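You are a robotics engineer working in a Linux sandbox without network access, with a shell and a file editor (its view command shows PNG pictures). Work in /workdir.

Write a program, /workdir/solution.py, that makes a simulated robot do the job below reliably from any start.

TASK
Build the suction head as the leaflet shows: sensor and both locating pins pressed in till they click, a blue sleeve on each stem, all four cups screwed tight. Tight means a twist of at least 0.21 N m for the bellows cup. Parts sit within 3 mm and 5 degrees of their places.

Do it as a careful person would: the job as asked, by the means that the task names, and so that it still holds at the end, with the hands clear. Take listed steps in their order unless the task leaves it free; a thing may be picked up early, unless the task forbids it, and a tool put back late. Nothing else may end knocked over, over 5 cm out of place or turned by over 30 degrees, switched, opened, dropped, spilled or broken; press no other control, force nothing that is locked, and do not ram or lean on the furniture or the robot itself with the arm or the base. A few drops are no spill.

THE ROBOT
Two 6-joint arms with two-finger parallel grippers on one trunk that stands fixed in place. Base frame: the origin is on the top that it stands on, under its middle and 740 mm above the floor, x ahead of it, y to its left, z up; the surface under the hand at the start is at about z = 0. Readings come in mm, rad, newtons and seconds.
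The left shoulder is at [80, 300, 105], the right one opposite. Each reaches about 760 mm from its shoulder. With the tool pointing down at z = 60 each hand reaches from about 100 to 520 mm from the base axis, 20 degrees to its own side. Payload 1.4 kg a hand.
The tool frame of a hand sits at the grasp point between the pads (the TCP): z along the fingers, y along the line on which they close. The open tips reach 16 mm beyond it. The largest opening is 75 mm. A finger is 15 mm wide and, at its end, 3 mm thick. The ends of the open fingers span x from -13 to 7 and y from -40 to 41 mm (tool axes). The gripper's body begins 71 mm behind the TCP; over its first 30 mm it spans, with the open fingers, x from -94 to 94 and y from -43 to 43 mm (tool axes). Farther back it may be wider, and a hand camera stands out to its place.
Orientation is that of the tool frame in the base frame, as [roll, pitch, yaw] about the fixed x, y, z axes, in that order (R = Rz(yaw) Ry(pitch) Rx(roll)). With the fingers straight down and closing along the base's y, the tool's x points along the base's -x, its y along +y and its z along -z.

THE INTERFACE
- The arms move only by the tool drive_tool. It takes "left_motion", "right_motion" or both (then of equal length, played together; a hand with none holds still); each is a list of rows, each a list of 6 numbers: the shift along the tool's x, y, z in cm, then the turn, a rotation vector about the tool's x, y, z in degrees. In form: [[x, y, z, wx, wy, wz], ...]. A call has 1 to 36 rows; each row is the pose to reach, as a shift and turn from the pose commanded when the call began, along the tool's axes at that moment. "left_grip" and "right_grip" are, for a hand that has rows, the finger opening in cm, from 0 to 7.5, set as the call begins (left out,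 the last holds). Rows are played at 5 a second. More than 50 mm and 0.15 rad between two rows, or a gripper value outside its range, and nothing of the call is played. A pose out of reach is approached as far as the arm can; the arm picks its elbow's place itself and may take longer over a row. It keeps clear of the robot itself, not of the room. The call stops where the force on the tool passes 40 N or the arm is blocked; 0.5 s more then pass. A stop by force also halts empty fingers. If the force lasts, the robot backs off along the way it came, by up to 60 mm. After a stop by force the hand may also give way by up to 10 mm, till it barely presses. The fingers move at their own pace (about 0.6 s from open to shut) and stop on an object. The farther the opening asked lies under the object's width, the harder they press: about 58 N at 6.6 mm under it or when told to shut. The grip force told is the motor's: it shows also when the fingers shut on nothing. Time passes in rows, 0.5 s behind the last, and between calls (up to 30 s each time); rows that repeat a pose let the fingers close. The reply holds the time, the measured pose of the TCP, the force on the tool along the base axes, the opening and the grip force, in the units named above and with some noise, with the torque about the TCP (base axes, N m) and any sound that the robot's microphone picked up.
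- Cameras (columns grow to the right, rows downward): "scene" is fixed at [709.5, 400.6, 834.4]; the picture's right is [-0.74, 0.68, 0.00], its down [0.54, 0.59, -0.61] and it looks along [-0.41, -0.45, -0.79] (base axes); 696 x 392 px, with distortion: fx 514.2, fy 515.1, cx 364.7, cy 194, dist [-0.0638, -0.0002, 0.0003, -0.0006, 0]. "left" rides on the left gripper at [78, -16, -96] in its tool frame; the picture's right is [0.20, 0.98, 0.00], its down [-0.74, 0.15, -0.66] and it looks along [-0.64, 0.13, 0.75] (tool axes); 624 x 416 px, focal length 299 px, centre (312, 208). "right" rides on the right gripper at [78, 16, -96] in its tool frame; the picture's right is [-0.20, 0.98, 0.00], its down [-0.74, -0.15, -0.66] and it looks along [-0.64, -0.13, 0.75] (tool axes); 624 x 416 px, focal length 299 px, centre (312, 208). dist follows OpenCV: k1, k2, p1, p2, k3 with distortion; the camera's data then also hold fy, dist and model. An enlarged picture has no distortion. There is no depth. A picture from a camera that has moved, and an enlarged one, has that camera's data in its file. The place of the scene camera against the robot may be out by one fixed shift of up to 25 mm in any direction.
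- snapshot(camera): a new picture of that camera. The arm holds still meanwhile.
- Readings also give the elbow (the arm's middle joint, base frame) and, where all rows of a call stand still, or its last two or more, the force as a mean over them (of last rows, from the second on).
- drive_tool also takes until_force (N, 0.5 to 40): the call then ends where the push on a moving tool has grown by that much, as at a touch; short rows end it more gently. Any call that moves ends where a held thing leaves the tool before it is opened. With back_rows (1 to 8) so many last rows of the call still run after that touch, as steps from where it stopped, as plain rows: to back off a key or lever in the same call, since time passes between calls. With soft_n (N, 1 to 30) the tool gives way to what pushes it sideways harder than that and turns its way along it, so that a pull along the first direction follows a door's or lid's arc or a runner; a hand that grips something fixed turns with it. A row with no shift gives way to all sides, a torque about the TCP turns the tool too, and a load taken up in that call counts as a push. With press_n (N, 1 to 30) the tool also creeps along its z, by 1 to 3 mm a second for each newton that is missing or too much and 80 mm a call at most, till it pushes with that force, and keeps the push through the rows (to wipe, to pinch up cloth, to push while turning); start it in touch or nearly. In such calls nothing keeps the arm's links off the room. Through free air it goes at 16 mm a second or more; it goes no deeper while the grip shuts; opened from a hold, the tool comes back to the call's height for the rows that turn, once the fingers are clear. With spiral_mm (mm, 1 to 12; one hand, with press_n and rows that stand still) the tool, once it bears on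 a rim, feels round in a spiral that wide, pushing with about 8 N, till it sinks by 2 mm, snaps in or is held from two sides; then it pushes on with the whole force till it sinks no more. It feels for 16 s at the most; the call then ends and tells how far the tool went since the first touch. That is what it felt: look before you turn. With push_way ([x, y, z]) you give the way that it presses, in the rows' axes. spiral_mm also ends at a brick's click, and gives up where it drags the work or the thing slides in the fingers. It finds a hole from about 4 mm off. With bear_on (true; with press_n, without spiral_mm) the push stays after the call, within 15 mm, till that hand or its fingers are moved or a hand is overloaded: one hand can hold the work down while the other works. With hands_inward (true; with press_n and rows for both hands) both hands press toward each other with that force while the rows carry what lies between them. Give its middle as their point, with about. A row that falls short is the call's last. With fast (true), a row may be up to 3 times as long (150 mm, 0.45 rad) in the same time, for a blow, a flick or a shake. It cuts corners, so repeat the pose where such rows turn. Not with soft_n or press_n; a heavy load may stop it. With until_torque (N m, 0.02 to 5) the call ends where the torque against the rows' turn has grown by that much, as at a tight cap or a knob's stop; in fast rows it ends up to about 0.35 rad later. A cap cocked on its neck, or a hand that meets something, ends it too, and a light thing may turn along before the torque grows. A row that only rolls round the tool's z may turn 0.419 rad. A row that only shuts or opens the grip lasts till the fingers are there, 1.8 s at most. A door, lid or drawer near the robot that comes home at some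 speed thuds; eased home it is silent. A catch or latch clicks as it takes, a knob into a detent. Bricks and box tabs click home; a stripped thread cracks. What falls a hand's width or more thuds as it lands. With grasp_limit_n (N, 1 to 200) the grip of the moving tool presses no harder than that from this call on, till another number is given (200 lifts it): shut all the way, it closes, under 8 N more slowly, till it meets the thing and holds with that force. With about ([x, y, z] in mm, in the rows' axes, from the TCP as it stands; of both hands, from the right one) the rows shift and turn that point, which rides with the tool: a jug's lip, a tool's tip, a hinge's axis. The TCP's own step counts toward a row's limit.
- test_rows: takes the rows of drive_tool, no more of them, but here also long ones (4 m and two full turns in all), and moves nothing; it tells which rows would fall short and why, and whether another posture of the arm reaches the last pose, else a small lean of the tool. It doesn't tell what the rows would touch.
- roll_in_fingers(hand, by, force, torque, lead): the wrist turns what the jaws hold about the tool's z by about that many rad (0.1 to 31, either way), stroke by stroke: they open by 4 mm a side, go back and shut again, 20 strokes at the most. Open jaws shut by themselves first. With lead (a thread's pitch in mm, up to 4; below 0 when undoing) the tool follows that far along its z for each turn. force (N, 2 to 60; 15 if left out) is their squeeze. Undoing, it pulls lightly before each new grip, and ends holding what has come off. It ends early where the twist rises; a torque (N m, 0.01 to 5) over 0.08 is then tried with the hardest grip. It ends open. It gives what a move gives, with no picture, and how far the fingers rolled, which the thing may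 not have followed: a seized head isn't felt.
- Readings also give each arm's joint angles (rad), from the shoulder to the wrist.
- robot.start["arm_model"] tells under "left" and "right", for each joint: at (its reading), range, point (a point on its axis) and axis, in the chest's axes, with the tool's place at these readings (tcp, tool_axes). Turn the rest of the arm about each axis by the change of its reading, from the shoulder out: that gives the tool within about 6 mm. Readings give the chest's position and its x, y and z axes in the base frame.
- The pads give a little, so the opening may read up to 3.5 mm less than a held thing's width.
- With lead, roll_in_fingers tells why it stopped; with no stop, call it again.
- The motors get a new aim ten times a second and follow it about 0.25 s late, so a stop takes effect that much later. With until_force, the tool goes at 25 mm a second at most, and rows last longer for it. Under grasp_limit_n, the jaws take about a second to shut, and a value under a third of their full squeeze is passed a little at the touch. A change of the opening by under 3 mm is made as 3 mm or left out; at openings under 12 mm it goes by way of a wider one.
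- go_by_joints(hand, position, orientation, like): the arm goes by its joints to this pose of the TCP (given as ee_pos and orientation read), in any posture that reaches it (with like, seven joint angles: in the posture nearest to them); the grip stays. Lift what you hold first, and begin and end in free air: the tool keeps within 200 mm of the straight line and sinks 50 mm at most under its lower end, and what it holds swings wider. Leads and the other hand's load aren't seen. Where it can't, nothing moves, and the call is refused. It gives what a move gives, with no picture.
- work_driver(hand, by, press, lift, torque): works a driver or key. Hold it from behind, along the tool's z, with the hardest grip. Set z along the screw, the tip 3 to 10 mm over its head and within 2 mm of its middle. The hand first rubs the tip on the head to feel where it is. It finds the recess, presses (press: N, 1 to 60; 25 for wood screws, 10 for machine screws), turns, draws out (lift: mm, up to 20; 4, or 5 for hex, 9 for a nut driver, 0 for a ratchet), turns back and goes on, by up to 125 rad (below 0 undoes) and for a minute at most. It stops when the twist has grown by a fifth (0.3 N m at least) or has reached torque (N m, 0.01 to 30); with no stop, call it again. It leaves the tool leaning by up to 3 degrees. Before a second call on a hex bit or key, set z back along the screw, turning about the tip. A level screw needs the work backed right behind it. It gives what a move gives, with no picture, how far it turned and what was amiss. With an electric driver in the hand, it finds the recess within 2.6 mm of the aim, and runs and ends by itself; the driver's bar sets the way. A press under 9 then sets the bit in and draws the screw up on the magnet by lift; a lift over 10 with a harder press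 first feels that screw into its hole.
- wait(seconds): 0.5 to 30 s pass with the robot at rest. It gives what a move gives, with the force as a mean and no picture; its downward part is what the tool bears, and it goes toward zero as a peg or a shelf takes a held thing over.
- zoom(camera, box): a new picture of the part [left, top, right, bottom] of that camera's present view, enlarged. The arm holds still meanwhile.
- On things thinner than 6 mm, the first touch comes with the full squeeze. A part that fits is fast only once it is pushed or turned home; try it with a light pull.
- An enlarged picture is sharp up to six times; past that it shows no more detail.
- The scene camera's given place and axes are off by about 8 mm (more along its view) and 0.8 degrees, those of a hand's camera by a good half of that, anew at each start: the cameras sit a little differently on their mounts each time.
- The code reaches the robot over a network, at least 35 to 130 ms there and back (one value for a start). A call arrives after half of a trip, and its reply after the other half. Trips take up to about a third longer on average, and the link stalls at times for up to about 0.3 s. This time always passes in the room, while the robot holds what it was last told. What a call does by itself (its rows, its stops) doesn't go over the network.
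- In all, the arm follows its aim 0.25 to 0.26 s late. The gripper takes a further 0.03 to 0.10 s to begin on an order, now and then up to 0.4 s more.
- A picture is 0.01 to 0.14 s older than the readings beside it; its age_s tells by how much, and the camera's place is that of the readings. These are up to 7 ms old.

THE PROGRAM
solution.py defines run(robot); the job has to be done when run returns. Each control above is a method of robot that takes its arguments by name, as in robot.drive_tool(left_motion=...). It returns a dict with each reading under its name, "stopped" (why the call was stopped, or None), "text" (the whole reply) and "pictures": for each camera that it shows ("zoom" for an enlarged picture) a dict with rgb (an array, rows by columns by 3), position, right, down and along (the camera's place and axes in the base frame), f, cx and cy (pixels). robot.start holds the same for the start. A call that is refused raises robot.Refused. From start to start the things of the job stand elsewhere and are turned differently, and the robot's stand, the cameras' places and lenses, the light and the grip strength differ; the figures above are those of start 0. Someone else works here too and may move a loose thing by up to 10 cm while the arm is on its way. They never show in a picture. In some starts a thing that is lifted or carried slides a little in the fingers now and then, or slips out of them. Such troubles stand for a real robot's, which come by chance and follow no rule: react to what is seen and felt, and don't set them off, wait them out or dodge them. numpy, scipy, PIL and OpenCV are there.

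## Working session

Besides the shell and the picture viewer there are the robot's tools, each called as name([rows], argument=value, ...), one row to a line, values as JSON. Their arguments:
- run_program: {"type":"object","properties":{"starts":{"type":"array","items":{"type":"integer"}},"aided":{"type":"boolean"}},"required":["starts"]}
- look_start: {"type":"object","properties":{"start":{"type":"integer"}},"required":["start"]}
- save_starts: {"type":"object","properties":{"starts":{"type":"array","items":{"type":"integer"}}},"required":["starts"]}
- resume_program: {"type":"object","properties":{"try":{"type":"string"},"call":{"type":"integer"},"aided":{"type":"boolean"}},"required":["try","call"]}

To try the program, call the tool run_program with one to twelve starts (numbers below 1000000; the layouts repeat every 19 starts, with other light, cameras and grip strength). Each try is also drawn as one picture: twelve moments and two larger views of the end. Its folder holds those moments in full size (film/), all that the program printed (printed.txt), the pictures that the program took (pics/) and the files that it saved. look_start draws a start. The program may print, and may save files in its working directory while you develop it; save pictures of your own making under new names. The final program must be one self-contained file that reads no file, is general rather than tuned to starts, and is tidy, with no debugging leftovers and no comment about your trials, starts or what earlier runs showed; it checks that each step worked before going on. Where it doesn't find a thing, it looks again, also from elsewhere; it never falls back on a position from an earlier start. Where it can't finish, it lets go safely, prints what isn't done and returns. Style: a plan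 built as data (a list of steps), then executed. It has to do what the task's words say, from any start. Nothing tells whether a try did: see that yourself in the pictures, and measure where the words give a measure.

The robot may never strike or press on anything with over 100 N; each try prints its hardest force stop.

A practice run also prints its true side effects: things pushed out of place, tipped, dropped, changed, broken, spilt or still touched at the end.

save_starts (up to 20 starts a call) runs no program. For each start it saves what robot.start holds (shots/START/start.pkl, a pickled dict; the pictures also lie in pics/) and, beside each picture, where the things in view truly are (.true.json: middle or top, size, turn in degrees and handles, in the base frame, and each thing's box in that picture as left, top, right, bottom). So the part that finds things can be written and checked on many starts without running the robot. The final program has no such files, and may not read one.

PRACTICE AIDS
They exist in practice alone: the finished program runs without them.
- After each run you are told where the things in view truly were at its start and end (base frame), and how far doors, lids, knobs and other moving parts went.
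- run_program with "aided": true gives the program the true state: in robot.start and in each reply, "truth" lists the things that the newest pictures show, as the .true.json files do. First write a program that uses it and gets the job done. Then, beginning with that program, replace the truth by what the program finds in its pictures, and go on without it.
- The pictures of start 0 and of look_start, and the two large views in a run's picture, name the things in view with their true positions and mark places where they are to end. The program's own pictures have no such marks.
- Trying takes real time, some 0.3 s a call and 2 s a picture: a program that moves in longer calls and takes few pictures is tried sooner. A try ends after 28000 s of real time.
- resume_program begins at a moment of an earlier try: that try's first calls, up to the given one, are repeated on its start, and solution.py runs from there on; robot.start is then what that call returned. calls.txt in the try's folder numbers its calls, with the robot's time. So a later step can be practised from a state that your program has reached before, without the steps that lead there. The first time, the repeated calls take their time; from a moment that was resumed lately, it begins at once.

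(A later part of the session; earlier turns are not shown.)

```bash
cd /workdir && cat src/a_base.py src/b_shapes.py src/c_things.py
```

```text
"""Builds the suction head: sensor, two locating pins, four sleeves, four cups.

Lengths are in mm and angles in rad. A pose is a 4 x 4 matrix. Every part is found with the
scene camera, measured with the hand camera before the grip and again in the fingers, and
lined up with the plate as the same camera sees it.
"""
import itertools
from dataclasses import dataclass, field

import cv2
import numpy as np
from scipy.sparse.csgraph import dijkstra
from scipy.spatial.transform import Rotation

UP = np.array([0.0, 0.0, 1.0])
DEG = np.pi / 180


class Setback(Exception):
    """An attempt that did not work; it may be made again."""


# ---------------------------------------------------------------- poses

def turn(axis, angle):
    """Rotation matrix about the x, y or z axis."""
    c, s = np.cos(angle), np.sin(angle)
    return np.array({"x": [[1, 0, 0], [0, c, -s], [0, s, c]],
                     "y": [[c, 0, s], [0, 1, 0], [-s, 0, c]],
                     "z": [[c, -s, 0], [s, c, 0], [0, 0, 1]]}[axis])


def pose(position=(0, 0, 0), axes=None):
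    matrix = np.eye(4)
    matrix[:3, 3] = position
    if axes is not None:
        matrix[:3, :3] = axes
    return matrix


def small_pose(six):
    """Pose from a shift and a rotation vector."""
    return pose(six[:3], cv2.Rodrigues(np.array(six[3:], float))[0])


def six_of(matrix):
    return np.r_[matrix[:3, 3], Rotation.from_matrix(matrix[:3, :3]).as_rotvec()]


def inverse(matrix):
    return pose(-matrix[:3, :3].T @ matrix[:3, 3], matrix[:3, :3].T)


def apply(matrix, points):
    return np.asarray(points, float) @ matrix[:3, :3].T + matrix[:3, 3]


def shifted(matrix, offset):
    return pose(matrix[:3, 3] + offset, matrix[:3, :3])


def flat_pose(x, y, yaw=0.0, z=0.0):
    return pose((x, y, z), turn("z", yaw))


def bearing(vector):
    return np.arctan2(vector[1], vector[0])


def norm(vector):
    return np.linalg.norm(vector, axis=-1)


def unit(vector):
    return vector / np.maximum(norm(vector), 1e-9)[..., None]


def wrapped(angle):
    return (angle + np.pi) % (2 * np.pi) - np.pi


def jacobian(function, x, step=1e-4):
    value = function(x)
    return value, np.stack([(function(x + step * e) - value) / step for e in np.eye(len(x))], -1)


# ---------------------------------------------------------------- shapes

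def ring(radius, height, spacing, centre=(0, 0)):
    """Points and tangents of a level circle."""
    count = max(12, int(2 * np.pi * radius / spacing))
    angle = np.arange(count) * 2 * np.pi / count
    c, s = np.cos(angle), np.sin(angle)
    return (np.c_[centre[0] + radius * c, centre[1] + radius * s, np.full(count, height)],
            np.c_[-s, c, np.zeros(count)])


def line(start, end, spacing):
    """Points and tangents of a straight edge."""
    start, end = np.asarray(start, float), np.asarray(end, float)
    count = max(2, int(norm(end - start) / spacing))
    share = (np.arange(count)[:, None] + 0.5) / count
    return start + share * (end - start), np.tile(unit(end - start), (count, 1))


def joined(edges):
    return np.vstack([e[0] for e in edges]), np.vstack([e[1] for e in edges])


class Turned:
    """A turned part: its outline is (radius, height) pairs from the foot upward."""

    def __init__(self, outline, rings, flanks):
        self.outline = np.array(outline, float)
        self.rings, self.flanks = rings, flanks
        self.radius, self.height = self.outline.max(0)

    def edges(self, eye, spacing=1.5):
        """The rims and flanks that show from the eye, in the part's own frame."""
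        found = [ring(r, h, spacing) for r, h in self.rings]
        for index in self.flanks:
            (r0, h0), (r1, h1) = self.outline[index:index + 2]
            cosine = (r0 + (r1 - r0) / (h1 - h0) * (eye[2] - h0)) / max(norm(eye[:2]), 1e-6)
            for side in (-1, 1) if abs(cosine) < 1 else ():
                out = turn("z", bearing(eye) + side * np.arccos(cosine))[:, 0]
                found.append(line(out * r0 + UP * h0, out * r1 + UP * h1, spacing))
        points, tangents = joined(found)
        shown = ~self.hides(points, eye, -0.12)
        return points[shown], tangents[shown]

    def hides(self, points, eye, margin):
        """Which points the part, grown by the margin, covers as seen from the eye."""
        rays = unit(eye - points)
        middle = np.sum((UP * self.height / 2 - points) * rays, 1)
        span = np.hypot(self.radius, self.height / 2) + margin
        hidden = norm(points + middle[:, None] * rays - UP * self.height / 2) < span
        along = np.maximum(middle[hidden, None] + np.linspace(-span, span, 64), 0.6)
        walk = points[hidden, None] + along[..., None] * rays[hidden, None]
        level = walk[..., 2]
        wall = np.interp(level, self.outline[:, 1], self.outline[:, 0]) + margin
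        inside = (norm(walk[..., :2]) < wall) & (level > -margin) & (level < self.height + margin)
        hidden[hidden] = inside.any(1)
        return hidden

    def hull(self, low=0.0, high=99.0):
        """Points on the surface between two heights."""
        return np.vstack([ring(r, h, 3)[0] for r, h in self.outline if low <= h <= high])


class Slab:
    """A flat block with holes; its frame lies in the middle of its top."""

    def __init__(self, half_length, half_width, thickness, holes):
        self.half = np.array([half_length, half_width])
        self.thickness, self.holes = thickness, holes
        self.corners = np.array([(1, 1, 0), (-1, 1, 0), (-1, -1, 0), (1, -1, 0)]) * [*self.half, 0]

    def edges(self, eye, spacing=3.0):
        found = [ring(radius, 0, spacing / 2, centre) for centre, radius in self.holes]
        for start, end in zip(self.corners, np.roll(self.corners, -1, 0)):
            outside = (eye - start) @ unit(np.cross(end - start, UP))
            face = outside * self.thickness / eye[2]
            if face > 0:
                found.append(line(start - UP * self.thickness, end - UP * self.thickness, spacing))
            if face <= 0 or face > 2.5:
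                found.append(line(start, end, spacing))
        return joined(found)

    def hides(self, points, eye, margin):
        rays = eye - points
        low, high = np.r_[-self.half, -self.thickness] - margin, np.r_[self.half, 0] + margin
        with np.errstate(divide="ignore", invalid="ignore"):
            a, b = (low - points) / rays, (high - points) / rays
        return np.maximum(np.minimum(a, b).max(1), 0) < np.maximum(a, b).min(1)

    def hull(self):
        return np.vstack([self.corners, self.corners - UP * self.thickness])


class Group:
    """Shapes at fixed poses in one frame; they hide each other, as do the screens."""

    def __init__(self, members, screens=()):
        self.members, self.screens = list(members), list(screens)

    def edges(self, eye):
        found = []
        for index, (shape, place) in enumerate(self.members):
            points, tangents = shape.edges(apply(inverse(place), eye))
            points, tangents = apply(place, points), tangents @ place[:3, :3].T
            others = [m for k, m in enumerate(self.members) if k != index and isinstance(m[0], Turned)]
            for other, at in others + self.screens:
                back = inverse(at)
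                shown = ~other.hides(apply(back, points), apply(back, eye), 0.8)
                points, tangents = points[shown], tangents[shown]
            found.append((points, tangents))
        return joined(found)


# ---------------------------------------------------------------- the things of the job

SLEEVE = Turned([(10.5, 0), (10.5, 22)], rings=[(10.5, 0), (10.5, 22), (4.5, 22)], flanks=[0])
SENSOR = Turned([(8, 0), (9, 1), (9, 11.99), (12, 12), (12, 49.5), (10.6, 49.51), (10.6, 55), (9.5, 56)],
                rings=[(9, 1), (12, 12), (10.6, 55)], flanks=[1, 3])
PIN = Turned([(4.5, 0), (6, 2), (6, 11.99), (9, 12), (9, 42), (3, 58)],
             rings=[(6, 2), (9, 12), (3, 58)], flanks=[1, 3, 4])
CUP = Turned([(15.9, 0), (15.9, 14.2), (9, 14.21), (12.9, 17.9), (9, 22), (12.9, 26), (9, 30), (14.8, 36.6),
              (14.8, 37.4)], rings=[(15.9, 0), (15.9, 14.2), (12.9, 17.9), (12.9, 26), (14.8, 37.1)], flanks=[0])
STEM = Turned([(3.95, 0), (3.95, 29.4), (3.3, 30)], rings=[(3.95, 0), (3.3, 30)], flanks=[0])
PLATE_TOP = 58.0
STEM_PLACES = [(x, y) for x in (-68, 68) for y in (-36, 36)]
PLATE = Slab(92, 58, 15.3, [((0, 0), 9.3), ((0, -42), 6.3), ((0, 42), 6.3)])
FITTING = np.array([(x, y, z) for x in (90, 116) for y in (-8, 8) for z in (-16, 0)], float)
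HOLDER_TOP, HOLDER_DEPTH = 20.0, 12.0
HOLDER = Slab(80, 28, 20, [((0, 0), 9.3), ((-55, 0), 6.3), ((55, 0), 6.3)])
HOLDER_SLOTS = [-55.0, 0.0, 55.0]
BOARD = pose((0, -96.5, 0), turn("x", np.arctan2(265, 134.5)))
BOARD_HEIGHT = 297
DRAWINGS = [(-147, 198, 80, 34, 1.0), (-49, 198, 80, 34, 0.5), (49, 198, 80, 34, 0.5), (148, 198, 80, 34, 0.5),
            (-148, 42, 70, 30, 0.3), (-25, 55, 100, 40, 0.7), (121, 66, 126, 83, 1.0)]
LEAFLET_FACES = [((1, 0, 0), 210), ((-1, 0, 0), 210), ((0, -0.892, 0.452), 86), ((0, 0.976, 0.217), 94), (UP, 265)]
LEAFLET_CORNERS = np.array([(x, y, z) for x in (-210, 210) for y, z in ((-96.5, 0), (38, 265), (96.5, 0))])
MAST = np.array([(*point, 30) for point in np.linspace((0, 0, 70), (-148, 0, 555), 14)]
                + [(0, 0, 25, 48), (-148, 0, 610, 36), (-140, 0, 665, 50), (-95, 0, 668, 62)])


@dataclass(frozen=True)
class Kind:
    """A kind of part. Its foot meets its seat at the height mouth over the plate and ends at home."""
    name: str
    shape: Turned
    width: float
    hold: float
    mouth: float
    home: float


SENSORS = Kind("sensor", SENSOR, width=24, hold=28, mouth=0, home=-12)
PINS = Kind("locating pin", PIN, width=18, hold=27, mouth=0, home=-12)
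SLEEVES = Kind("sleeve", SLEEVE, width=21, hold=11, mouth=30, home=0)
CUPS = Kind("cup", CUP, width=30, hold=8, mouth=30, home=22)


class Fingers:
    """The two fingers at an opening, in the tool's frame."""

    TIP = 16.0

    def __init__(self, opening):
        self.opening = opening

    def corner(self, side, x, outward, z):
        return np.array([x, side * (self.opening / 2 + outward), z])

    def edges(self, eye):
        outer = [(7, 2.5, 14), (7, 7.0, -12.1), (7, 18.4, -40)]
        inner = [(7, 2.5, 14), (7, 0, 16), (-4.8, 0, 16), (-16.8, 0, 2.6), (-43.2, 0, -35)]
        return joined([line(self.corner(side, *a), self.corner(side, *b), 1.5)
                       for side in (-1, 1) for path in (outer, inner) for a, b in zip(path, path[1:])])

    def hulls(self):
        """Convex pieces that cover the fingers and the body behind them."""
        tip = [(7, 0, 16), (7, 3, 16), (-5, 0, 16), (-5, 3, 16)]
        waist = [(7, 0, -12), (7, 7, -12), (-28, 0, -12), (-28, 7, -12)]
        root = [(x, outward, z) for x in (8, -60) for outward in (0, 25) for z in (-50, -64)]
        body = [(x, y, z) for x in (10, -94) for y in (-65, 65) for z in (-54, -75)]
        return [np.array([self.corner(side, *p) for p in piece])
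                for side in (-1, 1) for piece in (tip + waist, waist + root)] + [np.array(body, float)]
```

```bash
cd /workdir && cat src/d_vision.py src/e_reach.py
```

```text
# ---------------------------------------------------------------- pictures

class View:
    """One picture with its camera's data. Points are in the camera's frame unless named as room points."""

    def __init__(self, picture):
        self.rgb = np.ascontiguousarray(picture["rgb"][..., :3])
        self.f, self.centre = picture["f"], np.array([picture["cx"], picture["cy"]]) - 0.5
        if picture.get("dist") is not None:
            lens = np.array([[self.f, 0, self.centre[0]],
                             [0, picture.get("fy", self.f), self.centre[1]], [0, 0, 1]])
            ideal = np.array([[self.f, 0, self.centre[0]], [0, self.f, self.centre[1]], [0, 0, 1]])
            self.rgb = cv2.undistort(self.rgb, lens, np.array(picture["dist"], float), None, ideal)
        u, _, v = np.linalg.svd(np.array([picture["right"], picture["down"], picture["along"]]).T)
        self.told = self.camera = pose(picture["position"], u @ v)
        self.size = np.array(self.rgb.shape[1::-1])
        self.smooth = cv2.GaussianBlur(self.rgb.astype(np.float32), (0, 0), 0.9)
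        self.slopes = None
        self.blocked = np.zeros(self.rgb.shape[:2], np.uint8)

    def ratio(self, upper, lower):
        """The logarithm of one colour channel over another."""
        return np.log((self.smooth[..., upper] + 8) / (self.smooth[..., lower] + 8))

    def orange(self):
        return np.clip((self.ratio(0, 2) - 0.35) / 0.5, 0, 1)

    def coarse(self, feature, shrink):
        """A smaller view that shows a feature, 0 to 1, in place of the colours."""
        size = tuple(int(v) for v in self.size // shrink)
        crop = (slice(size[1] * shrink), slice(size[0] * shrink))
        grey = cv2.resize(np.float32(feature[crop]) * 40, size, interpolation=cv2.INTER_AREA)
        cx, cy = (self.centre + 0.5) / shrink
        right, down, along, position = self.told[:3].T
        view = View(dict(rgb=np.dstack([grey] * 3), f=self.f / shrink, cx=cx, cy=cy,
                         right=right, down=down, along=along, position=position))
        view.blocked = cv2.dilate(cv2.resize(self.blocked[crop], size), np.ones((3, 3), np.uint8))
        return view

    def pixels(self, points):
        return points[..., :2] / np.maximum(points[..., 2:], 1.0) * self.f + self.centre

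    def local(self, room_points):
        return apply(inverse(self.camera), room_points)

    def sample(self, image, pixels):
        table = np.ascontiguousarray(pixels, np.float32).reshape(len(pixels), -1, 2)
        found = np.concatenate([cv2.remap(image, table[k:k + 30000], None, cv2.INTER_LINEAR,
                                          borderMode=cv2.BORDER_REPLICATE) for k in range(0, len(table), 30000)])
        return found.reshape(pixels.shape[:-1] + image.shape[2:])

    def read(self, feature, room_points):
        """The feature at the room points; 0 where they are out of view."""
        seen = self.local(room_points)
        pixels = self.pixels(seen)
        inside = ((pixels > 1) & (pixels < self.size - 2)).all(-1) & (seen[..., 2] > 40)
        return self.sample(np.float32(feature), pixels) * inside

    def is_open(self, pixels):
        """Which pixels lie in the picture and not on the robot."""
        inside = ((pixels > 3) & (pixels < self.size - 4)).all(-1)
        cell = np.clip(pixels, 0, self.size - 1).astype(int)
        return inside & (self.blocked[cell[..., 1], cell[..., 0]] == 0)

    def block(self, room_points, grow=2.0):
        """Marks what the hull of the points covers, grown by some pixels, as hidden."""
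        seen = self.local(room_points)
        if seen[:, 2].max() > 1:
            corners = cv2.convexHull(np.clip(self.pixels(seen) * 16, -2e5, 2e5).astype(np.int32))
            cv2.fillConvexPoly(self.blocked, corners, 1, shift=4)
            cv2.polylines(self.blocked, [corners], True, 1, max(1, int(2 * grow)), shift=4)

    def block_balls(self, balls, grow):
        for centre, radius in zip(self.local(balls[:, :3]), balls[:, 3] + grow):
            pixel = self.pixels(centre)
            if centre[2] > radius and np.abs(pixel).max() < 3000:
                cv2.circle(self.blocked, (int(pixel[0]), int(pixel[1])), int(self.f * radius / centre[2]), 1, -1)

    def outline(self, place, points, tangents):
        """Pixels and normals of a shape's edges, and which of them can be seen."""
        seen = apply(place, points)
        pixels = self.pixels(seen)
        along = unit(self.pixels(apply(place, points + 0.1 * tangents)) - pixels)
        return pixels, np.c_[-along[:, 1], along[:, 0]], self.is_open(pixels) & (seen[:, 2] > 15)

    def edge_score(self, pixels, normals):
        """How plainly the picture shows edges with these normals at these pixels, 0 to 1."""
        if self.slopes is None:
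            soft = cv2.GaussianBlur(self.smooth, (0, 0), 0.9)
            du, dv = (cv2.Sobel(soft, cv2.CV_32F, *order) / 8 for order in ((1, 0), (0, 1)))
            self.slopes = np.dstack([(du * du).sum(2), (du * dv).sum(2), (dv * dv).sum(2)])
        uu, uv, vv = np.moveaxis(self.sample(self.slopes, pixels), -1, 0)
        a, b = normals.T
        across = np.sqrt(np.maximum(a * a * uu + 2 * a * b * uv + b * b * vv, 0))
        along = np.sqrt(np.maximum(uu + vv - across ** 2, 0))
        return np.maximum(across - 1.5 * along, 0) / (across + 2.5)

    def nearest_edges(self, pixels, normals, reach):
        """Offsets along the normals to the colour edges within reach, and their strengths."""
        steps = np.arange(-reach - 1, reach + 1.01, 0.5)
        across = pixels[:, None] + steps[:, None] * normals[:, None]
        sideways = np.c_[normals[:, 1], -normals[:, 0]][:, None]
        colour = sum(self.sample(self.smooth, across + k * sideways) for k in (-1.2, 0, 1.2)) / 3
        slope, steps = norm(colour[:, 2:] - colour[:, :-2]), steps[1:-1]
        peak = np.zeros(slope.shape, bool)
        peak[:, 1:-1] = (slope[:, 1:-1] >= slope[:, 2:]) & (slope[:, 1:-1] > slope[:, :-2])
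        merit = peak * np.sqrt(slope) * np.exp(-0.5 * (steps / (0.7 * reach)) ** 2)
        best, row = np.clip(merit.argmax(1), 1, len(steps) - 2), np.arange(len(pixels))
        before, top, after = slope[row, best - 1], slope[row, best], slope[row, best + 1]
        fine = np.clip(0.25 * (before - after) / np.minimum(before - 2 * top + after, -1e-6), -0.5, 0.5)
        return steps[best] + fine, top * peak[row, best]


@dataclass
class Fit:
    x: np.ndarray
    place: np.ndarray
    share: float
    count: int
    information: np.ndarray


def fit_edges(views, shape, place_of, x, prior, spread, reaches=(5, 3, 2, 1.5), shows=None):
    """Moves a shape until its edges lie on those of the pictures, all taken from one place.

    place_of(x) is the shape's pose in the camera's frame; x is expected at prior +- spread.
    """
    x, stiffness = np.array(x, float), np.diag(1 / np.square(spread))
    for reach in reaches:
        place = place_of(x)
        points, tangents = shape.edges(inverse(place)[:3, 3])
        if shows is not None:
            shown = shows(apply(place, points))
            points, tangents = points[shown], tangents[shown]
        rows, gaps, strengths = [np.zeros((0, len(x)))], [[]], [[]]
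        for view in views:
            pixels, normals, shown = view.outline(place, points, tangents)
            if shown.any():
                gap, strength = view.nearest_edges(pixels[shown], normals[shown], reach)
                slope = jacobian(lambda y: view.pixels(apply(place_of(y), points[shown])), x)[1]
                rows.append(np.einsum("ni,nik->nk", normals[shown], slope))
                gaps.append(gap)
                strengths.append(strength)
        rows, gaps, strengths = np.vstack(rows), np.concatenate(gaps), np.concatenate(strengths)
        trust = strengths ** 2 / (strengths ** 2 + 3.0 ** 2)
        step = np.zeros(len(x))
        for scale in (1.0, 0.6, 0.4, 0.3, 0.3):
            weight = trust / (1 + ((gaps - rows @ step) / (scale * reach)) ** 2) ** 2 / 0.6 ** 2
            information = rows.T @ (weight[:, None] * rows)
            step = np.linalg.solve(information + stiffness, rows.T @ (weight * gaps) + stiffness @ (prior - x))
        x += step
    met = (np.abs(gaps - rows @ step) < 0.8) & (strengths > 1.5)
    return Fit(x, place_of(x), met.sum() / max(len(met), 1), int(met.sum()), information)


def grid(*spans):
    """All combinations of steps; a span is (half range, step), or 0 for none."""
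    steps = [np.arange(-int(s[0] / s[1]), int(s[0] / s[1]) + 1) * s[1] if s else [0.0] for s in spans]
    return np.stack(np.meshgrid(*steps), -1).reshape(-1, len(spans))


def find_edges(views, shape, place_of, prior, spread, trials, reaches=(4, 3, 2, 1.5), shows=None, keep=3):
    """Like fit_edges, but begins at the most promising of many trial offsets from the prior."""
    view, prior, place = views[0], np.array(prior, float), place_of(np.array(prior, float))
    points, tangents = shape.edges(inverse(place)[:3, 3])
    _, normals, shown = view.outline(place, points, tangents)
    if shows is not None:
        shown &= shows(apply(place, points))
    chosen = np.flatnonzero(shown)[::1 + shown.sum() // 250]
    starts = [prior]
    if len(chosen) > 10:
        pixels, slope = jacobian(lambda x: view.pixels(apply(place_of(x), points[chosen])), prior)
        moved = pixels + np.einsum("nik,tk->tni", slope, trials)
        score = view.edge_score(moved, normals[chosen]).mean(1)
        score -= 0.003 * np.sum((trials / spread) ** 2, 1)
        starts = []
        while len(starts) < keep and score.max() > -1:
            best = score.argmax()
            starts.append(prior + trials[best])
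            score[np.abs(moved[:, ::8] - moved[best, ::8]).max((1, 2)) < 4] = -9
    fits = [fit_edges(views, shape, place_of, x, prior, spread, reaches, shows) for x in starts]
    return max(fits, key=lambda f: f.share - 0.003 * np.sum(((f.x - prior) / spread) ** 2))


# ---------------------------------------------------------------- the arms' geometry
# A posture is six angles: swing, shoulder, elbow, wrist pitch, wrist tilt, roll.

BASES = {"left": np.array([60.0, 300.0, 105.0]), "right": np.array([60.0, -300.0, 105.0])}
SHOULDER_OUT, UPPER_ARM, FOREARM, WRIST_DROP = 20.0, 264.0, np.array([245.0, 0, 60.0]), 74.0
WRIST_TO_TCP = np.array([44.0, 0, 166.3])
LOWEST = np.array([-2.5, -0.45, 0.035, -1.536, -1.5, -2.059])
HIGHEST = np.array([2.5, 2.059, 3.054, 1.536, 1.5, 2.059])
LEVERS = np.array([380.0, 380, 330, 240, 170, 110])
DOWN = np.diag([-1.0, 1, -1])


def turns(axis, angles):
    return Rotation.from_euler(axis, np.reshape(angles, (-1, 1))).as_matrix()


def links(hand, postures):
    """The shoulder, elbow and wrist points, the wrist's axes and the tool's pose for each posture."""
    q = np.atleast_2d(postures)
    swing = turns("z", q[:, 0])
    shoulder = BASES[hand] + swing[:, :, 0] * SHOULDER_OUT
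    elbow = shoulder + (swing @ turns("y", q[:, 1]))[:, :, 2] * UPPER_ARM
    knuckle = elbow + swing @ turns("y", q[:, 1] + q[:, 2] - np.pi / 2) @ FOREARM
    wrist_axes = swing @ turns("y", q[:, 1:4].sum(1) - np.pi)
    wrist = knuckle - wrist_axes[:, :, 2] * WRIST_DROP
    tool = np.tile(np.eye(4), (len(q), 1, 1))
    tool[:, :3, :3] = wrist_axes @ turns("x", q[:, 4]) @ turns("z", q[:, 5]) @ DOWN
    tool[:, :3, 3] = wrist + tool[:, :3, :3] @ WRIST_TO_TCP
    return shoulder, elbow, knuckle, wrist, wrist_axes, tool


def tool_of(hand, posture):
    return links(hand, posture)[-1][0]


def posture_of(hand, tool):
    """The posture that puts the tool there, or None; joint ends are not looked at."""
    wrist = tool[:3, 3] - tool[:3, :3] @ WRIST_TO_TCP - BASES[hand]
    swing = bearing(wrist)
    rest = turn("z", -swing) @ tool[:3, :3] @ DOWN
    pitch = np.arctan2(rest[0, 2], rest[2, 2])
    out = norm(wrist[:2]) - SHOULDER_OUT + WRIST_DROP * np.sin(pitch)
    high = wrist[2] + WRIST_DROP * np.cos(pitch)
    span = np.hypot(out, high)
    cosine = (UPPER_ARM ** 2 + span ** 2 - FOREARM @ FOREARM) / (2 * UPPER_ARM * span)
    if abs(cosine) >= 1:
        return None
    shoulder = np.arctan2(out, high) - np.arccos(cosine)
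    elbow = (np.arctan2(out - UPPER_ARM * np.sin(shoulder), high - UPPER_ARM * np.cos(shoulder))
             + np.arctan2(FOREARM[2], FOREARM[0]) - shoulder)
    return np.array([swing, shoulder, elbow, pitch + np.pi - shoulder - elbow,
                     -np.arcsin(rest[1, 2]), np.arctan2(rest[1, 0], rest[1, 1])])


def leeway(posture):
    """How far the posture is from the joints' ends and from a stretched elbow."""
    if posture is None:
        return -1.0
    return min((posture - LOWEST).min(), (HIGHEST - posture).min(), posture[2] - 0.5)


def hand_axes(heading, lean=0.0):
    """Tool axes with the camera looking along the heading and the fingers leaning that way."""
    return turn("z", heading) @ turn("y", -lean) @ DOWN


def hand_balls(hand, opening):
    """Balls (x, y, z, radius) that fill the gripper and its camera, in the tool's frame."""
    balls = []
    for z, back, thick in [(14.5, -4, 3), (8, -10, 4), (1, -17, 5.5), (-7, -28, 6.5), (-16, -42, 9),
                           (-27, -60, 13), (-40, -86, 19), (-54, -84, 25)]:
        for x in np.linspace(back, 7 - thick / 2, 2 + int(-back / (thick + 3))):
            balls += [(x, side * (opening + thick) / 2, z, thick / 2) for side in (-1, 1)]
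    wide = max(opening / 2 + 25, 43) - 16
    balls += [(x, y, -76, 19) for x in (-79, -55, -31, -7) for y in np.linspace(-wide, wide, 4)]
    balls += [(-44, 0, z, 35) for z in (-110, -140)] + [(-82, 0, -105, 18)]
    camera = np.array([85, 17 if hand == "right" else -17, -104])
    balls += [(*(camera + k * (np.array([-15, 0, -125]) - camera)), 9) for k in (0.25, 0.5, 0.75)]
    return np.array(balls + [(*camera, 19)], float)


def arm_balls(hand, postures, carried):
    """Centres and radii of balls that fill the arm; those carried by the tool come first."""
    shoulder, elbow, knuckle, wrist, wrist_axes, tool = links(hand, postures)
    moved = np.einsum("nij,kj->nki", tool[:, :3, :3], carried[:, :3]) + tool[:, None, :3, 3]
    rest = [(wrist, 40), (wrist + 62 * wrist_axes[:, :, 0], 38)]
    rest += [(elbow + k * (knuckle - elbow), 48) for k in np.linspace(0, 1, 6)]
    rest += [(shoulder + k * (elbow - shoulder), 42) for k in (-0.3, 0, 0.2, 0.4, 0.6, 0.8)]
    centres = np.concatenate([moved, np.stack([c for c, _ in rest], 1)], 1)
    return centres, np.r_[carried[:, 3], [r for _, r in rest]]


class Obstacles:
    """What an arm has to keep off: convex blocks, upright posts and balls."""

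    def __init__(self):
        self.blocks, self.posts, self.balls = [], [], np.zeros((0, 4))

    def add_block(self, place, faces):
        """Faces are (outward normal, distance from the origin) in the block's own frame."""
        normals = np.array([n for n, _ in faces], float) @ place[:3, :3].T
        self.blocks.append((normals, np.array([d for _, d in faces]) + normals @ place[:3, 3]))

    def add_box(self, place, half_x, half_y, top=0.0):
        self.add_block(place, [((1, 0, 0), half_x), ((-1, 0, 0), half_x), ((0, 1, 0), half_y),
                               ((0, -1, 0), half_y), (UP, top)])

    def add_post(self, position, radius, top):
        self.posts.append((position[0], position[1], radius, top))

    def distance(self, points, reach=150.0):
        """The distance of each point from the nearest obstacle, up to the reach."""
        flat = points.reshape(-1, 3)
        least = np.full(len(flat), reach)
        low, high = flat.min(0) - reach, flat.max(0) + reach
        for normals, offsets in self.blocks:
            least = np.minimum(least, (flat @ normals.T - offsets).max(1))
        for x, y, radius, top in self.posts:
            if low[0] < x < high[0] and low[1] < y < high[1] and low[2] < top:
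                aside, above = np.hypot(flat[:, 0] - x, flat[:, 1] - y) - radius, flat[:, 2] - top
                least = np.minimum(least, np.where((aside > 0) & (above > 0), np.hypot(aside, above),
                                                   np.maximum(aside, above)))
        for ball in self.balls[((self.balls[:, :3] > low) & (self.balls[:, :3] < high)).all(1)]:
            least = np.minimum(least, norm(flat - ball[:3]) - ball[3])
        return least.reshape(points.shape[:-1])

    def clearance(self, hand, postures, carried, floor=0.0):
        """The least gap of the arm in each posture to the obstacles, the floor and itself.

        The fingertips may come close to the table itself.
        """
        centres, radii = arm_balls(hand, postures, carried)
        moving, count = centres[:, :-6], len(carried)
        above = moving[..., 2] - floor + 12 * (radii[:-6] < 3.5) * (floor == 0)
        gaps = np.minimum(self.distance(moving, 100.0), above) - radii[:-6]
        bulky = np.flatnonzero(carried[:, 3] > 9)
        own = norm(centres[:, bulky, None] - centres[:, None, count + 8:]) - radii[bulky, None] - radii[-1]
        return np.minimum(gaps.min(1), own.min((1, 2)))


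def travel(a, b):
    """About how far the hand goes between two postures."""
    return norm((np.asarray(a) - b) * LEVERS)


def between(a, b, step):
    return np.linspace(a, b, 2 + int(travel(a, b) / step))


def find_way(clearance, start, goal, wanted=22.0):
    """Postures that lead from start to goal with a gap that grows to the wanted one, or None."""
    ends = np.minimum(clearance(np.array([start, goal])), wanted) - 1.5

    def is_free(postures):
        needed = np.minimum(ends[0] + 0.1 * travel(postures, start), ends[1] + 0.1 * travel(postures, goal))
        return clearance(postures) >= np.minimum(needed, wanted)

    if is_free(between(start, goal, 10)).all():
        return [start, goal]
    random = np.random.default_rng(0)
    for spread in (40, 80, 140, 220):
        share = np.clip(random.uniform(-0.3, 1.3, (300, 1)), 0, 1)
        scatter = random.normal(size=(300, 6)) * random.uniform(0.3, 1, (300, 1)) * [0.6, 1, 1, 0.7, 0.15, 0.5]
        nodes = np.clip(start + share * (goal - start) + scatter * spread / LEVERS, LOWEST + 0.06, HIGHEST - 0.06)
        nodes = nodes[nodes[:, 2] > 0.55]
        nodes = np.vstack([start, goal, nodes[is_free(nodes)][:70]])
        cost, known = travel(nodes[:, None], nodes[None]) + 25.0, set()
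        for _ in range(250):
            before = dijkstra(cost, indices=1, return_predecessors=True)[1]
            if before[0] < 0:
                break
            route = [0]
            while route[-1] != 1:
                route.append(before[route[-1]])
            for a, b in zip(route, route[1:]):
                if (a, b) not in known and not is_free(between(nodes[a], nodes[b], 10)).all():
                    cost[a, b] = cost[b, a] = np.inf
                    break
                known.add((a, b))
            else:
                return list(nodes[route])
    return None
```

```bash
cd /workdir && cat src/f_bench.py src/g_arm.py
```

```text
# ---------------------------------------------------------------- finding things on the bench

class Colours:
    """How much each pixel of a view looks like the mat and like the things on it, 0 to 1."""

    def __init__(self, view):
        self.view = view
        green, blue, light = view.ratio(1, 0), view.ratio(2, 1), np.log(view.smooth + 8)
        mat = (green > 0.2) & (blue < 0.25)
        mat = mat if mat.mean() > 0.01 else green >= np.median(green)
        green = green / max(np.median(green[mat]), 0.25)
        blue, light = blue - np.median(blue[mat]), light - np.median(light[mat], 0)
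        self.blue = np.clip((blue - 0.12) / 0.15, 0, 1) * np.clip(light[..., 2] / 0.2 + 2.5, 0, 1)
        self.mat = np.clip((green - 0.3) / 0.3, 0, 1) * (1 - self.blue)
        self.orange = view.orange()
        plain = (1 - self.mat) * (1 - self.blue) * (1 - self.orange)
        self.pale = plain * np.clip(light[..., 0] / 0.4 - 1, 0, 1)
        self.dark = plain * np.clip(-light[..., 1] / 0.3, 0, 1)

    def shown(self, feature):
        """The feature where nothing known stands in the way, else 0."""
        return feature * (self.view.blocked == 0)

    # A mark is (feature, points of a thing, weight): what the picture has to show at these points.

    def plate_marks(self):
        return [(self.shown(self.orange - self.pale - self.mat), patch(88, 54, PLATE_TOP, 13), 1.0),
                (self.shown(self.orange), patch(102, 68, PLATE_TOP - 6, 9, rim=True), -0.6)]

    def leaflet_marks(self):
        points = patch(200, 138, 0, 17) + (0, BOARD_HEIGHT / 2, 0)
        tint = sum(depth * ((np.abs(points[:, 0] - u) < width / 2) & (np.abs(points[:, 1] - v) < height / 2))
                   for u, v, width, height, depth in DRAWINGS)
        board, mat = apply(BOARD, points).round(3), self.shown(self.mat)
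        return [(self.shown(self.orange), board, 6 * (tint - 0.25)), (mat, board, -2.0),
                (mat, patch(200, 0, 0, 20) + (0, -108, 0), 0.15)]

    def holder_marks(self):
        return [(self.shown(self.pale - self.mat), patch(76, 24, HOLDER_TOP, 9), 1.0),
                (self.shown(self.pale - 0.3 * self.mat), patch(92, 40, HOLDER_TOP - 8, 9, rim=True), -0.8)]

    def part_marks(self, kind):
        if kind is SLEEVES:
            body = np.vstack([ring(7, z, 5)[0] for z in (3, 11, 20)])
            return [(self.shown(self.blue - self.mat), body, 1.0), (self.blue, ring(32, 11, 10)[0], -1.0)]
        body = np.vstack([ring(r, z, 6)[0] for r, z in ((8, 20), (8, 28), (11, 36), (4, 36))])
        around = np.vstack([ring(r, 22, 12)[0] for r in (36, 44)])
        return [(self.shown(self.dark - self.mat), body, 1.0), (0.3 * self.mat - 3 * self.dark, around, 1.0)]


def patch(half_x, half_y, z, step, rim=False):
    """Points that fill a level rectangle, or only its rim."""
    xs, ys = (np.linspace(-half, half, 1 + int(2 * half / step)) for half in (half_x, half_y))
    return np.array([(x, y, z) for x in xs for y in ys if not rim or abs(x) == half_x or abs(y) == half_y])


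def placings(view, marks, middle, span, step, yaws):
    """A thing's scores at the flat poses round the middle, as [yaw, x, y], and the steps in x and y."""
    border = int(max(norm(points[:, :2]).max() for _, points, _ in marks) / step) + 1
    steps = np.arange(-int(span / step) - border, int(span / step) + border + 1) * step
    ground = np.stack(np.meshgrid(middle[0] + steps, middle[1] + steps, 0, indexing="ij"), -1)[:, :, 0]
    size = len(steps) - 2 * border
    scores = np.zeros((len(yaws), size, size), np.float32)
    for feature, points, weight in marks:
        weights = np.broadcast_to(np.float32(weight / len(points)), len(points))
        for z in np.unique(points[:, 2]):
            level, chosen = view.read(feature, ground + UP * z), points[:, 2] == z
            for score, yaw in zip(scores, yaws):
                cells = np.rint(points[chosen] @ turn("z", yaw).T / step).astype(int) + border
                for (i, j, _), share in zip(cells, weights[chosen]):
                    score += share * level[i:i + size, j:j + size]
    return scores, steps[border:-border]


def best_placing(view, marks, middle, span, step, yaws):
    """The flat pose that scores best, refined on a finer grid, and its score."""
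    for _ in range(2):
        scores, steps = placings(view, marks, middle, span, step, yaws)
        k, i, j = np.unravel_index(scores.argmax(), scores.shape)
        middle, yaw = (middle[0] + steps[i], middle[1] + steps[j]), yaws[k]
        span, step, yaws = 2 * step, step / 3, yaw + np.linspace(-6, 6, 9) * DEG
    return flat_pose(*middle, yaw), float(scores.max())


def score_at(view, marks, place):
    return sum(np.mean(view.read(feature, apply(place, points)) * weight) for feature, points, weight in marks)


def peaks(view, marks, middle, span, least):
    """The places of a round thing that score above the least, with their scores, best first."""
    scores, steps = placings(view, marks, middle, span, 3.0, [0.0])
    scores, found = cv2.GaussianBlur(scores[0], (0, 0), 0.8), []
    while scores.max() > least:
        i, j = np.unravel_index(scores.argmax(), scores.shape)
        found.append((np.array([middle[0] + steps[i], middle[1] + steps[j], 0.0]), float(scores.max())))
        cv2.circle(scores, (int(j), int(i)), 8, 0.0, -1)
    return found


# ---------------------------------------------------------------- what is known of the bench

@dataclass(eq=False)
class Part:
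    """A part that is not yet built in. Its place is the pose of its foot, off by up to doubt."""
    kind: Kind
    place: np.ndarray
    doubt: float
    slot: float = None
    failures: int = 0

    @property
    def middle(self):
        return apply(self.place, UP * self.kind.shape.height / 2)

    @property
    def lying(self):
        return self.place[2, 2] < 0.7


class Bench:
    """The plate (the pose of its top), the leaflet, the holder and the parts, as last seen."""

    def __init__(self):
        self.plate = self.leaflet = self.holder = None
        self.parts, self.built = [], []
        self.doubt = 30.0

    def fixtures(self):
        """The turned things on the plate, in its frame."""
        covered = [seat for kind, seat in self.built if kind is CUPS]
        return ([(STEM, pose((*seat, 0))) for seat in STEM_PLACES if seat not in covered]
                + [(kind.shape, pose((*seat, kind.home))) for kind, seat in self.built])

    def set_holder(self, place, doubt):
        if self.holder is None:
            self.parts += [Part(PINS if slot else SENSORS, place, doubt, slot) for slot in HOLDER_SLOTS]
        elif place[:3, 0] @ self.holder[:3, 0] < 0:
            place = place @ flat_pose(0, 0, np.pi)
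        self.holder = place
        for part in self.parts:
            if part.slot is not None:
                part.place, part.doubt = place @ pose((part.slot, 0, -HOLDER_DEPTH)), doubt

    def find_plate(self, view, colours):
        """Finds the plate and the leaflet in a view of the whole bench; tells whether it did."""
        place, score = best_placing(view, colours.plate_marks(), (300, 0), 450, 9, np.arange(0, 180, 6) * DEG)
        self.plate = shifted(place, UP * PLATE_TOP)
        self.block_plate(view)
        facing = [yaw for yaw in np.arange(0, 360, 6) * DEG
                  if (place - view.camera)[:3, 3] @ turn("z", yaw)[:, 1] > -100]
        self.leaflet, leaflet_score = best_placing(view, colours.leaflet_marks(), place[:2, 3], 450, 12, facing)
        if self.plate[:3, 1] @ self.leaflet[:3, 1] < 0:
            self.plate = self.plate @ flat_pose(0, 0, np.pi)
        return score > 0.4 and leaflet_score > 0.2

    def block_plate(self, view):
        view.block(apply(self.plate, np.vstack([PLATE.corners, PLATE.corners - UP * 22])))
        for side in (-1, 1):
            view.block(apply(self.plate, FITTING * (side, 1, 1)))
        for shape, place in self.fixtures():
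            view.block(apply(self.plate @ place, shape.hull()))

    def survey(self, view, doubt, wide=False):
        """Takes in what a view shows; only a wide one shows enough of the leaflet to place it."""
        colours = Colours(view)
        self.block_plate(view)
        if wide:
            self.leaflet = self.followed(view, colours.leaflet_marks(), self.leaflet, 12, 0.3, 0.03)
        view.block(apply(self.leaflet, LEAFLET_CORNERS * (1.04, 1.08, 1.02)))
        self.survey_holder(view, colours, doubt)
        for kind, least in ((SLEEVES, 0.4), (CUPS, 0.7)):
            self.survey_parts(view, colours, kind, least, doubt)

    @staticmethod
    def followed(view, marks, place, step, least, gain):
        """The place of a thing that may have been moved: a new one only if that fits plainly better."""
        yaws = bearing(place[:, 0]) + np.arange(-42, 43, 6) * DEG
        found, score = best_placing(view, marks, place[:2, 3], 130, step, yaws)
        return found if score > max(least, score_at(view, marks, place) + gain) else place

    def survey_holder(self, view, colours, doubt):
        marks = colours.holder_marks()
        if self.holder is None:
            place, score = best_placing(view, marks, self.plate[:2, 3], 450, 6, np.arange(0, 180, 7.5) * DEG)
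            if score < 0.42:
                return
            self.set_holder(shifted(place, UP * HOLDER_TOP), doubt)
        known = flat_pose(*self.holder[:2, 3], bearing(self.holder[:, 0]))
        place = self.followed(view, marks, known, 6, 0.42, 0.15)
        if place is not known:
            self.set_holder(shifted(place, UP * HOLDER_TOP), doubt)
        view.block(apply(self.holder, HOLDER.hull() * 1.05))
        for part in self.parts:
            if part.slot is not None:
                view.block(apply(part.place, part.kind.shape.hull() * (1.4, 1.4, 1.05)))

    def survey_parts(self, view, colours, kind, least, doubt):
        eye, seen = view.camera[:3, 3], []
        for position, _ in peaks(view, colours.part_marks(kind), self.plate[:2, 3], 540, least):
            if eye[2] - kind.shape.height < 0.35 * norm(eye - position):
                continue
            known = [(norm((p.middle - position)[:2]), p) for p in self.parts if p.kind is kind and p not in seen]
            gap, part = min(known, key=lambda pair: pair[0], default=(np.inf, None))
            if gap > 32:
                part = Part(kind, pose(position), doubt)
                self.parts.append(part)
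            elif doubt < part.doubt or gap > 2.5 * doubt:
                part.place, part.doubt = pose(position), doubt
            seen.append(part)
        bare = colours.shown(colours.mat)
        self.parts = [p for p in self.parts if p.kind is not kind or p in seen
                      or view.read(bare, p.middle + patch(6, 6, 0, 4)).mean() < 0.85]

    def obstacles(self, without=None):
        """What the arms keep off, but for one part or what stands at one seat."""
        found = Obstacles()
        grow = self.doubt
        found.add_box(self.plate, PLATE.half[0] + grow, PLATE.half[1] + grow)
        found.add_box(self.plate, FITTING[:, 0].max() + grow, 8 + grow)
        for shape, place in self.fixtures():
            top = apply(self.plate @ place, UP * shape.height)
            if tuple(place[:2, 3]) != without:
                found.add_post(top, shape.radius + grow, top[2])
        found.add_block(self.leaflet, [(normal, far + 8 + 0.6 * grow) for normal, far in LEAFLET_FACES])
        unseen = (inverse(self.plate) @ self.leaflet)[1, 3] + 100
        found.add_block(self.plate, [((0, -1, 0), -unseen)])
        if self.holder is not None:
            found.add_box(self.holder, *HOLDER.half)
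        for part in self.parts:
            if part is not without:
                shape = part.kind.shape
                radius, top = np.hypot(shape.radius, part.lying * shape.height / 2), part.middle[2] * 2
                found.add_post(part.middle, radius + part.doubt / 2, top if part.lying else part.place[2, 3] + shape.height)
        found.add_post((0, 0), 45, 110)
        found.balls = MAST[:8]
        return found


# ---------------------------------------------------------------- one arm

FRICTION = np.array([3.0, 10.5, 9.5, 6.0, 5.0, 6.5]) / 1000
STIFFNESS = np.array([80.0, 80.0, 80.0, 10.0, 10.0, 10.0])
OPEN = 75.0
# What calibration finds: the joints' offsets, the tool's residual pose, and x, y, yaw of the plate.
FAULTS_EXPECTED = np.array([0, 0, 0, 0, 0, 0, 0, 0, -3, 0, -0.007, 0])
FAULTS_SPREAD = np.array([0.006, 0.01, 0.015, 0.045, 0.025, 0.03, 1, 1, 1.5, 0.005, 0.005, 0.005])


class Arm:
    """An arm with soft joints. Its postures and poses are true ones: readings plus calibration."""

    def __init__(self, robot, hand):
        self.robot, self.hand = robot, hand
        self.faults, self.sightings = FAULTS_EXPECTED.copy(), []
        self.take_readings(robot.start)
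        self.aim, self.opening = self.read, OPEN
        self.told_mount = inverse(tool_of(hand, self.read)) @ View(robot.start["pictures"][hand]).told
        self.mount, self.mount_fits = self.told_mount, []
        self.held = self.grip = None

    def take_readings(self, reply):
        axes = Rotation.from_euler("xyz", reply[self.hand + "_orientation"]).as_matrix()
        self.read = posture_of(self.hand, pose(reply[self.hand + "_ee_pos"], axes))
        self.width = reply[self.hand + "_width"]
        self.force = np.array(reply[self.hand + "_contact_force"])
        self.torque = np.array(reply[self.hand + "_wrist_torque"])
        self.heard = reply["text"].partition("heard")[2].split("\n")[0]

    @property
    def posture(self):
        return self.read + self.faults[:6]

    @property
    def tool(self):
        return self.tool_in(self.posture)

    def tool_in(self, posture):
        return tool_of(self.hand, posture) @ small_pose(self.faults[6:])

    def posture_for(self, tool, tipping=0.0):
        """The posture for the tool's pose, tipped outward by up to so much if need be; or None."""
        back = inverse(small_pose(self.faults[6:]))
        axis = unit(np.cross(tool[:3, 3] - BASES[self.hand], UP))
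        for angle in np.arange(0, tipping + 1e-6, 2 * DEG):
            tipped = pose(tool[:3, 3], cv2.Rodrigues(axis * angle)[0] @ tool[:3, :3])
            posture = posture_of(self.hand, tipped @ back)
            if posture is not None and leeway(posture - self.faults[:6]) > 0.03:
                return posture
        return None

    def column(self, tool, heights, straight=0.0):
        """Postures with the tool raised by these heights, unturned up to straight; or None."""
        postures = []
        for height in heights:
            postures.append(self.posture_for(shifted(tool, UP * height), 0.5 * DEG * max(height - straight, 0)))
            if postures[-1] is None:
                return None
        return postures

    def carried(self, opening, kind=None, grip=None):
        """Balls that fill the hand and what it holds."""
        balls = hand_balls(self.hand, opening)
        if kind is not None:
            radius = kind.shape.radius
            axis = np.linspace(0.7 * radius, kind.shape.height - 0.7 * radius, 4)[:, None] * UP
            balls = np.vstack([balls, np.c_[apply(grip, axis), np.full(4, radius)]])
        return np.c_[apply(small_pose(self.faults[6:]), balls[:, :3]), balls[:, 3]]

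    def balls(self):
        """Balls that fill the whole arm as it stands."""
        centres, radii = arm_balls(self.hand, self.posture, self.carried(self.width))
        return np.vstack([np.c_[centres[0], radii], [(*BASES[self.hand][:2], 30, 50)]])

    # -- moving

    def drive(self, aims, opening=None, **options):
        """Commands the joints through these readings, one row each."""
        while len(aims):
            back = inverse(tool_of(self.hand, self.aim))
            rows = [six_of(back @ tool_of(self.hand, aim)) / np.repeat([10, DEG], 3) for aim in aims[:36]]
            order = {self.hand + "_motion": np.round(rows, 4).tolist()}
            if opening is not None:
                self.opening, order[self.hand + "_grip"], opening = opening, float(opening) / 10, None
            reply = self.robot.drive_tool(**order, **options)
            self.take_readings(reply)
            self.aim, aims = aims[:36][-1], aims[36:]
            if reply["stopped"]:
                self.aim = self.read
                raise Setback(f"the {self.hand} arm stopped: {reply['stopped']}")

    def follow(self, path, step=24.0, opening=None, push=None):
        """Leads the joints along the postures, each ahead by its friction.

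        A push is a further lead of the joints, built up on the way; with one, the hand may be held back.
        """
        start = before = turning = self.posture
        slack = np.clip(self.aim - self.read, -FRICTION, FRICTION)
        lead, aims, way = self.aim - self.read - slack, [], np.sign(slack)
        for goal in path:
            count = int(max(travel(before, goal) / step, np.abs(goal - before).sum() / 0.13)) + 1
            for posture in np.linspace(before, goal, count + 1)[1:]:
                moving = np.abs(posture - before) > 2e-5
                turning = np.where(moving & (np.sign(posture - before) != way), before, turning)
                way = np.where(moving, np.sign(posture - before), way)
                slack = np.clip(slack + 60 * (posture - before), -FRICTION, FRICTION)
                aims.append(posture - self.faults[:6] + slack)
                before = posture
        aims = np.array(aims) + np.linspace(lead, np.zeros(6) if push is None else push, len(aims) + 1)[1:]
        self.drive(self.in_rows(aims) + [aims[-1]], opening)
        if push is None:
            sliding = ((self.posture - turning) * way > 1e-3) & ((self.posture != start) | (turning != start))
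            self.aim = self.read + np.where(sliding, way * FRICTION, np.clip(self.aim - self.read, -FRICTION, FRICTION))

    def in_rows(self, aims, step=45.0):
        """The aims, with more between them where one row would be too long."""
        rows = [self.aim]
        for aim in aims:
            change = six_of(inverse(tool_of(self.hand, rows[-1])) @ tool_of(self.hand, aim))
            count = int(max(norm(change[:3]) / step, norm(change[3:]) / 0.14)) + 1
            rows += list(np.linspace(rows[-1], aim, count + 1)[1:])
        return rows[1:]

    def set_fingers(self, opening):
        self.drive([self.aim] * 3, opening)

    def lead_for(self, point, force=(0, 0, 0), torque=(0, 0, 0)):
        """How far the joints have to be led to bear on a point of the tool with a force and a torque."""
        tool = self.tool

        def motion(posture):
            moved = self.tool_in(posture)
            return np.r_[apply(moved, point) / 1000, six_of(moved @ inverse(tool))[3:]]

        return np.r_[force, torque] @ jacobian(motion, self.posture)[1] / STIFFNESS

    def ease_onto(self, tool):
        """Comes down to the pose so that every joint arrives as it moves when the tool goes on down."""
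        ends = self.column(tool, (0, 6))
        if ends is None:
            raise Setback("a pose is out of reach")
        goal, way = ends[0], ends[0] - ends[1]
        lead_in = np.where(way >= 0, 1, -1) * np.maximum(np.abs(way), 2.5 / LEVERS)
        self.follow([goal - lead_in, goal - 0.5 * lead_in], step=5)
        self.follow([goal], step=3)

    # -- looking

    def look(self, *boxes):
        """The hand camera's picture, then enlargements of these boxes."""
        pictures = [self.robot.snapshot(camera=self.hand)["pictures"][self.hand]]
        pictures += [self.robot.zoom(camera=self.hand, box=box)["pictures"]["zoom"] for box in boxes]
        views = [View(picture) for picture in pictures]
        self.read = posture_of(self.hand, views[0].told @ inverse(self.told_mount))
        if len(self.mount_fits) < 3 and self.width > OPEN - 1:
            self.find_mount(views[0])
        for view in views:
            view.camera = self.tool @ self.mount
            for hull in Fingers(self.width).hulls():
                view.block(apply(self.tool, hull), 2 * view.f / views[0].f)
        return views

    def box_round(self, room_points, margin=12):
        """The box of the hand camera's picture that will show these points."""
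        seen = apply(inverse(self.tool @ self.mount), room_points)
        size = np.array(self.robot.start["pictures"][self.hand]["rgb"].shape[1::-1])
        pixels = seen[:, :2] / np.maximum(seen[:, 2:], 1) * self.robot.start["pictures"][self.hand]["f"] + size / 2
        half = size * np.clip(((np.ptp(pixels, axis=0) / 2 + margin) / size).max(), 0.12, 0.5)
        middle = np.clip((pixels.min(0) + pixels.max(0)) / 2, half, size - half)
        return [int(v) for v in (*(middle - half), *(middle + half))]

    def find_mount(self, view):
        """Finds how the camera sits on the hand from where it shows the open fingers."""
        fit = find_edges([view], Fingers(OPEN), lambda x: inverse(self.told_mount @ small_pose(x)), np.zeros(6),
                         np.array([3, 3, 5, 0.006, 0.006, 0.006]), grid((9, 1), (9, 1), (12, 4), 0, 0, 0))
        if fit.share > 0.7:
            self.mount_fits.append(fit.x)
            self.mount = self.told_mount @ small_pose(np.median(self.mount_fits, 0))

    def calibrate(self, plate, spread):
        """Fits the arm's faults and the plate's place to all sightings of the plate; returns that place."""
        def misfit(x):
            placed, gaps = plate @ flat_pose(*x[12:]), []
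            for read, seen in self.sightings:
                camera = tool_of(self.hand, read + x[:6]) @ small_pose(x[6:12]) @ self.mount
                gaps.append(six_of(inverse(placed) @ camera @ seen) / np.repeat([0.6, 0.004], 3))
            gaps = np.array(gaps)
            return np.r_[(gaps / (1 + np.mean(gaps ** 2, 1, keepdims=True) / 4) ** 0.25).ravel(),
                         (x - np.r_[FAULTS_EXPECTED, 0, 0, 0]) / np.r_[FAULTS_SPREAD, spread]]

        x = np.r_[self.faults, 0, 0, 0]
        for _ in range(5):
            gaps, slope = jacobian(misfit, x, 1e-6)
            x = x - np.linalg.lstsq(slope, gaps, rcond=None)[0]
        self.faults = x[:12]
        return plate @ flat_pose(*x[12:])
```

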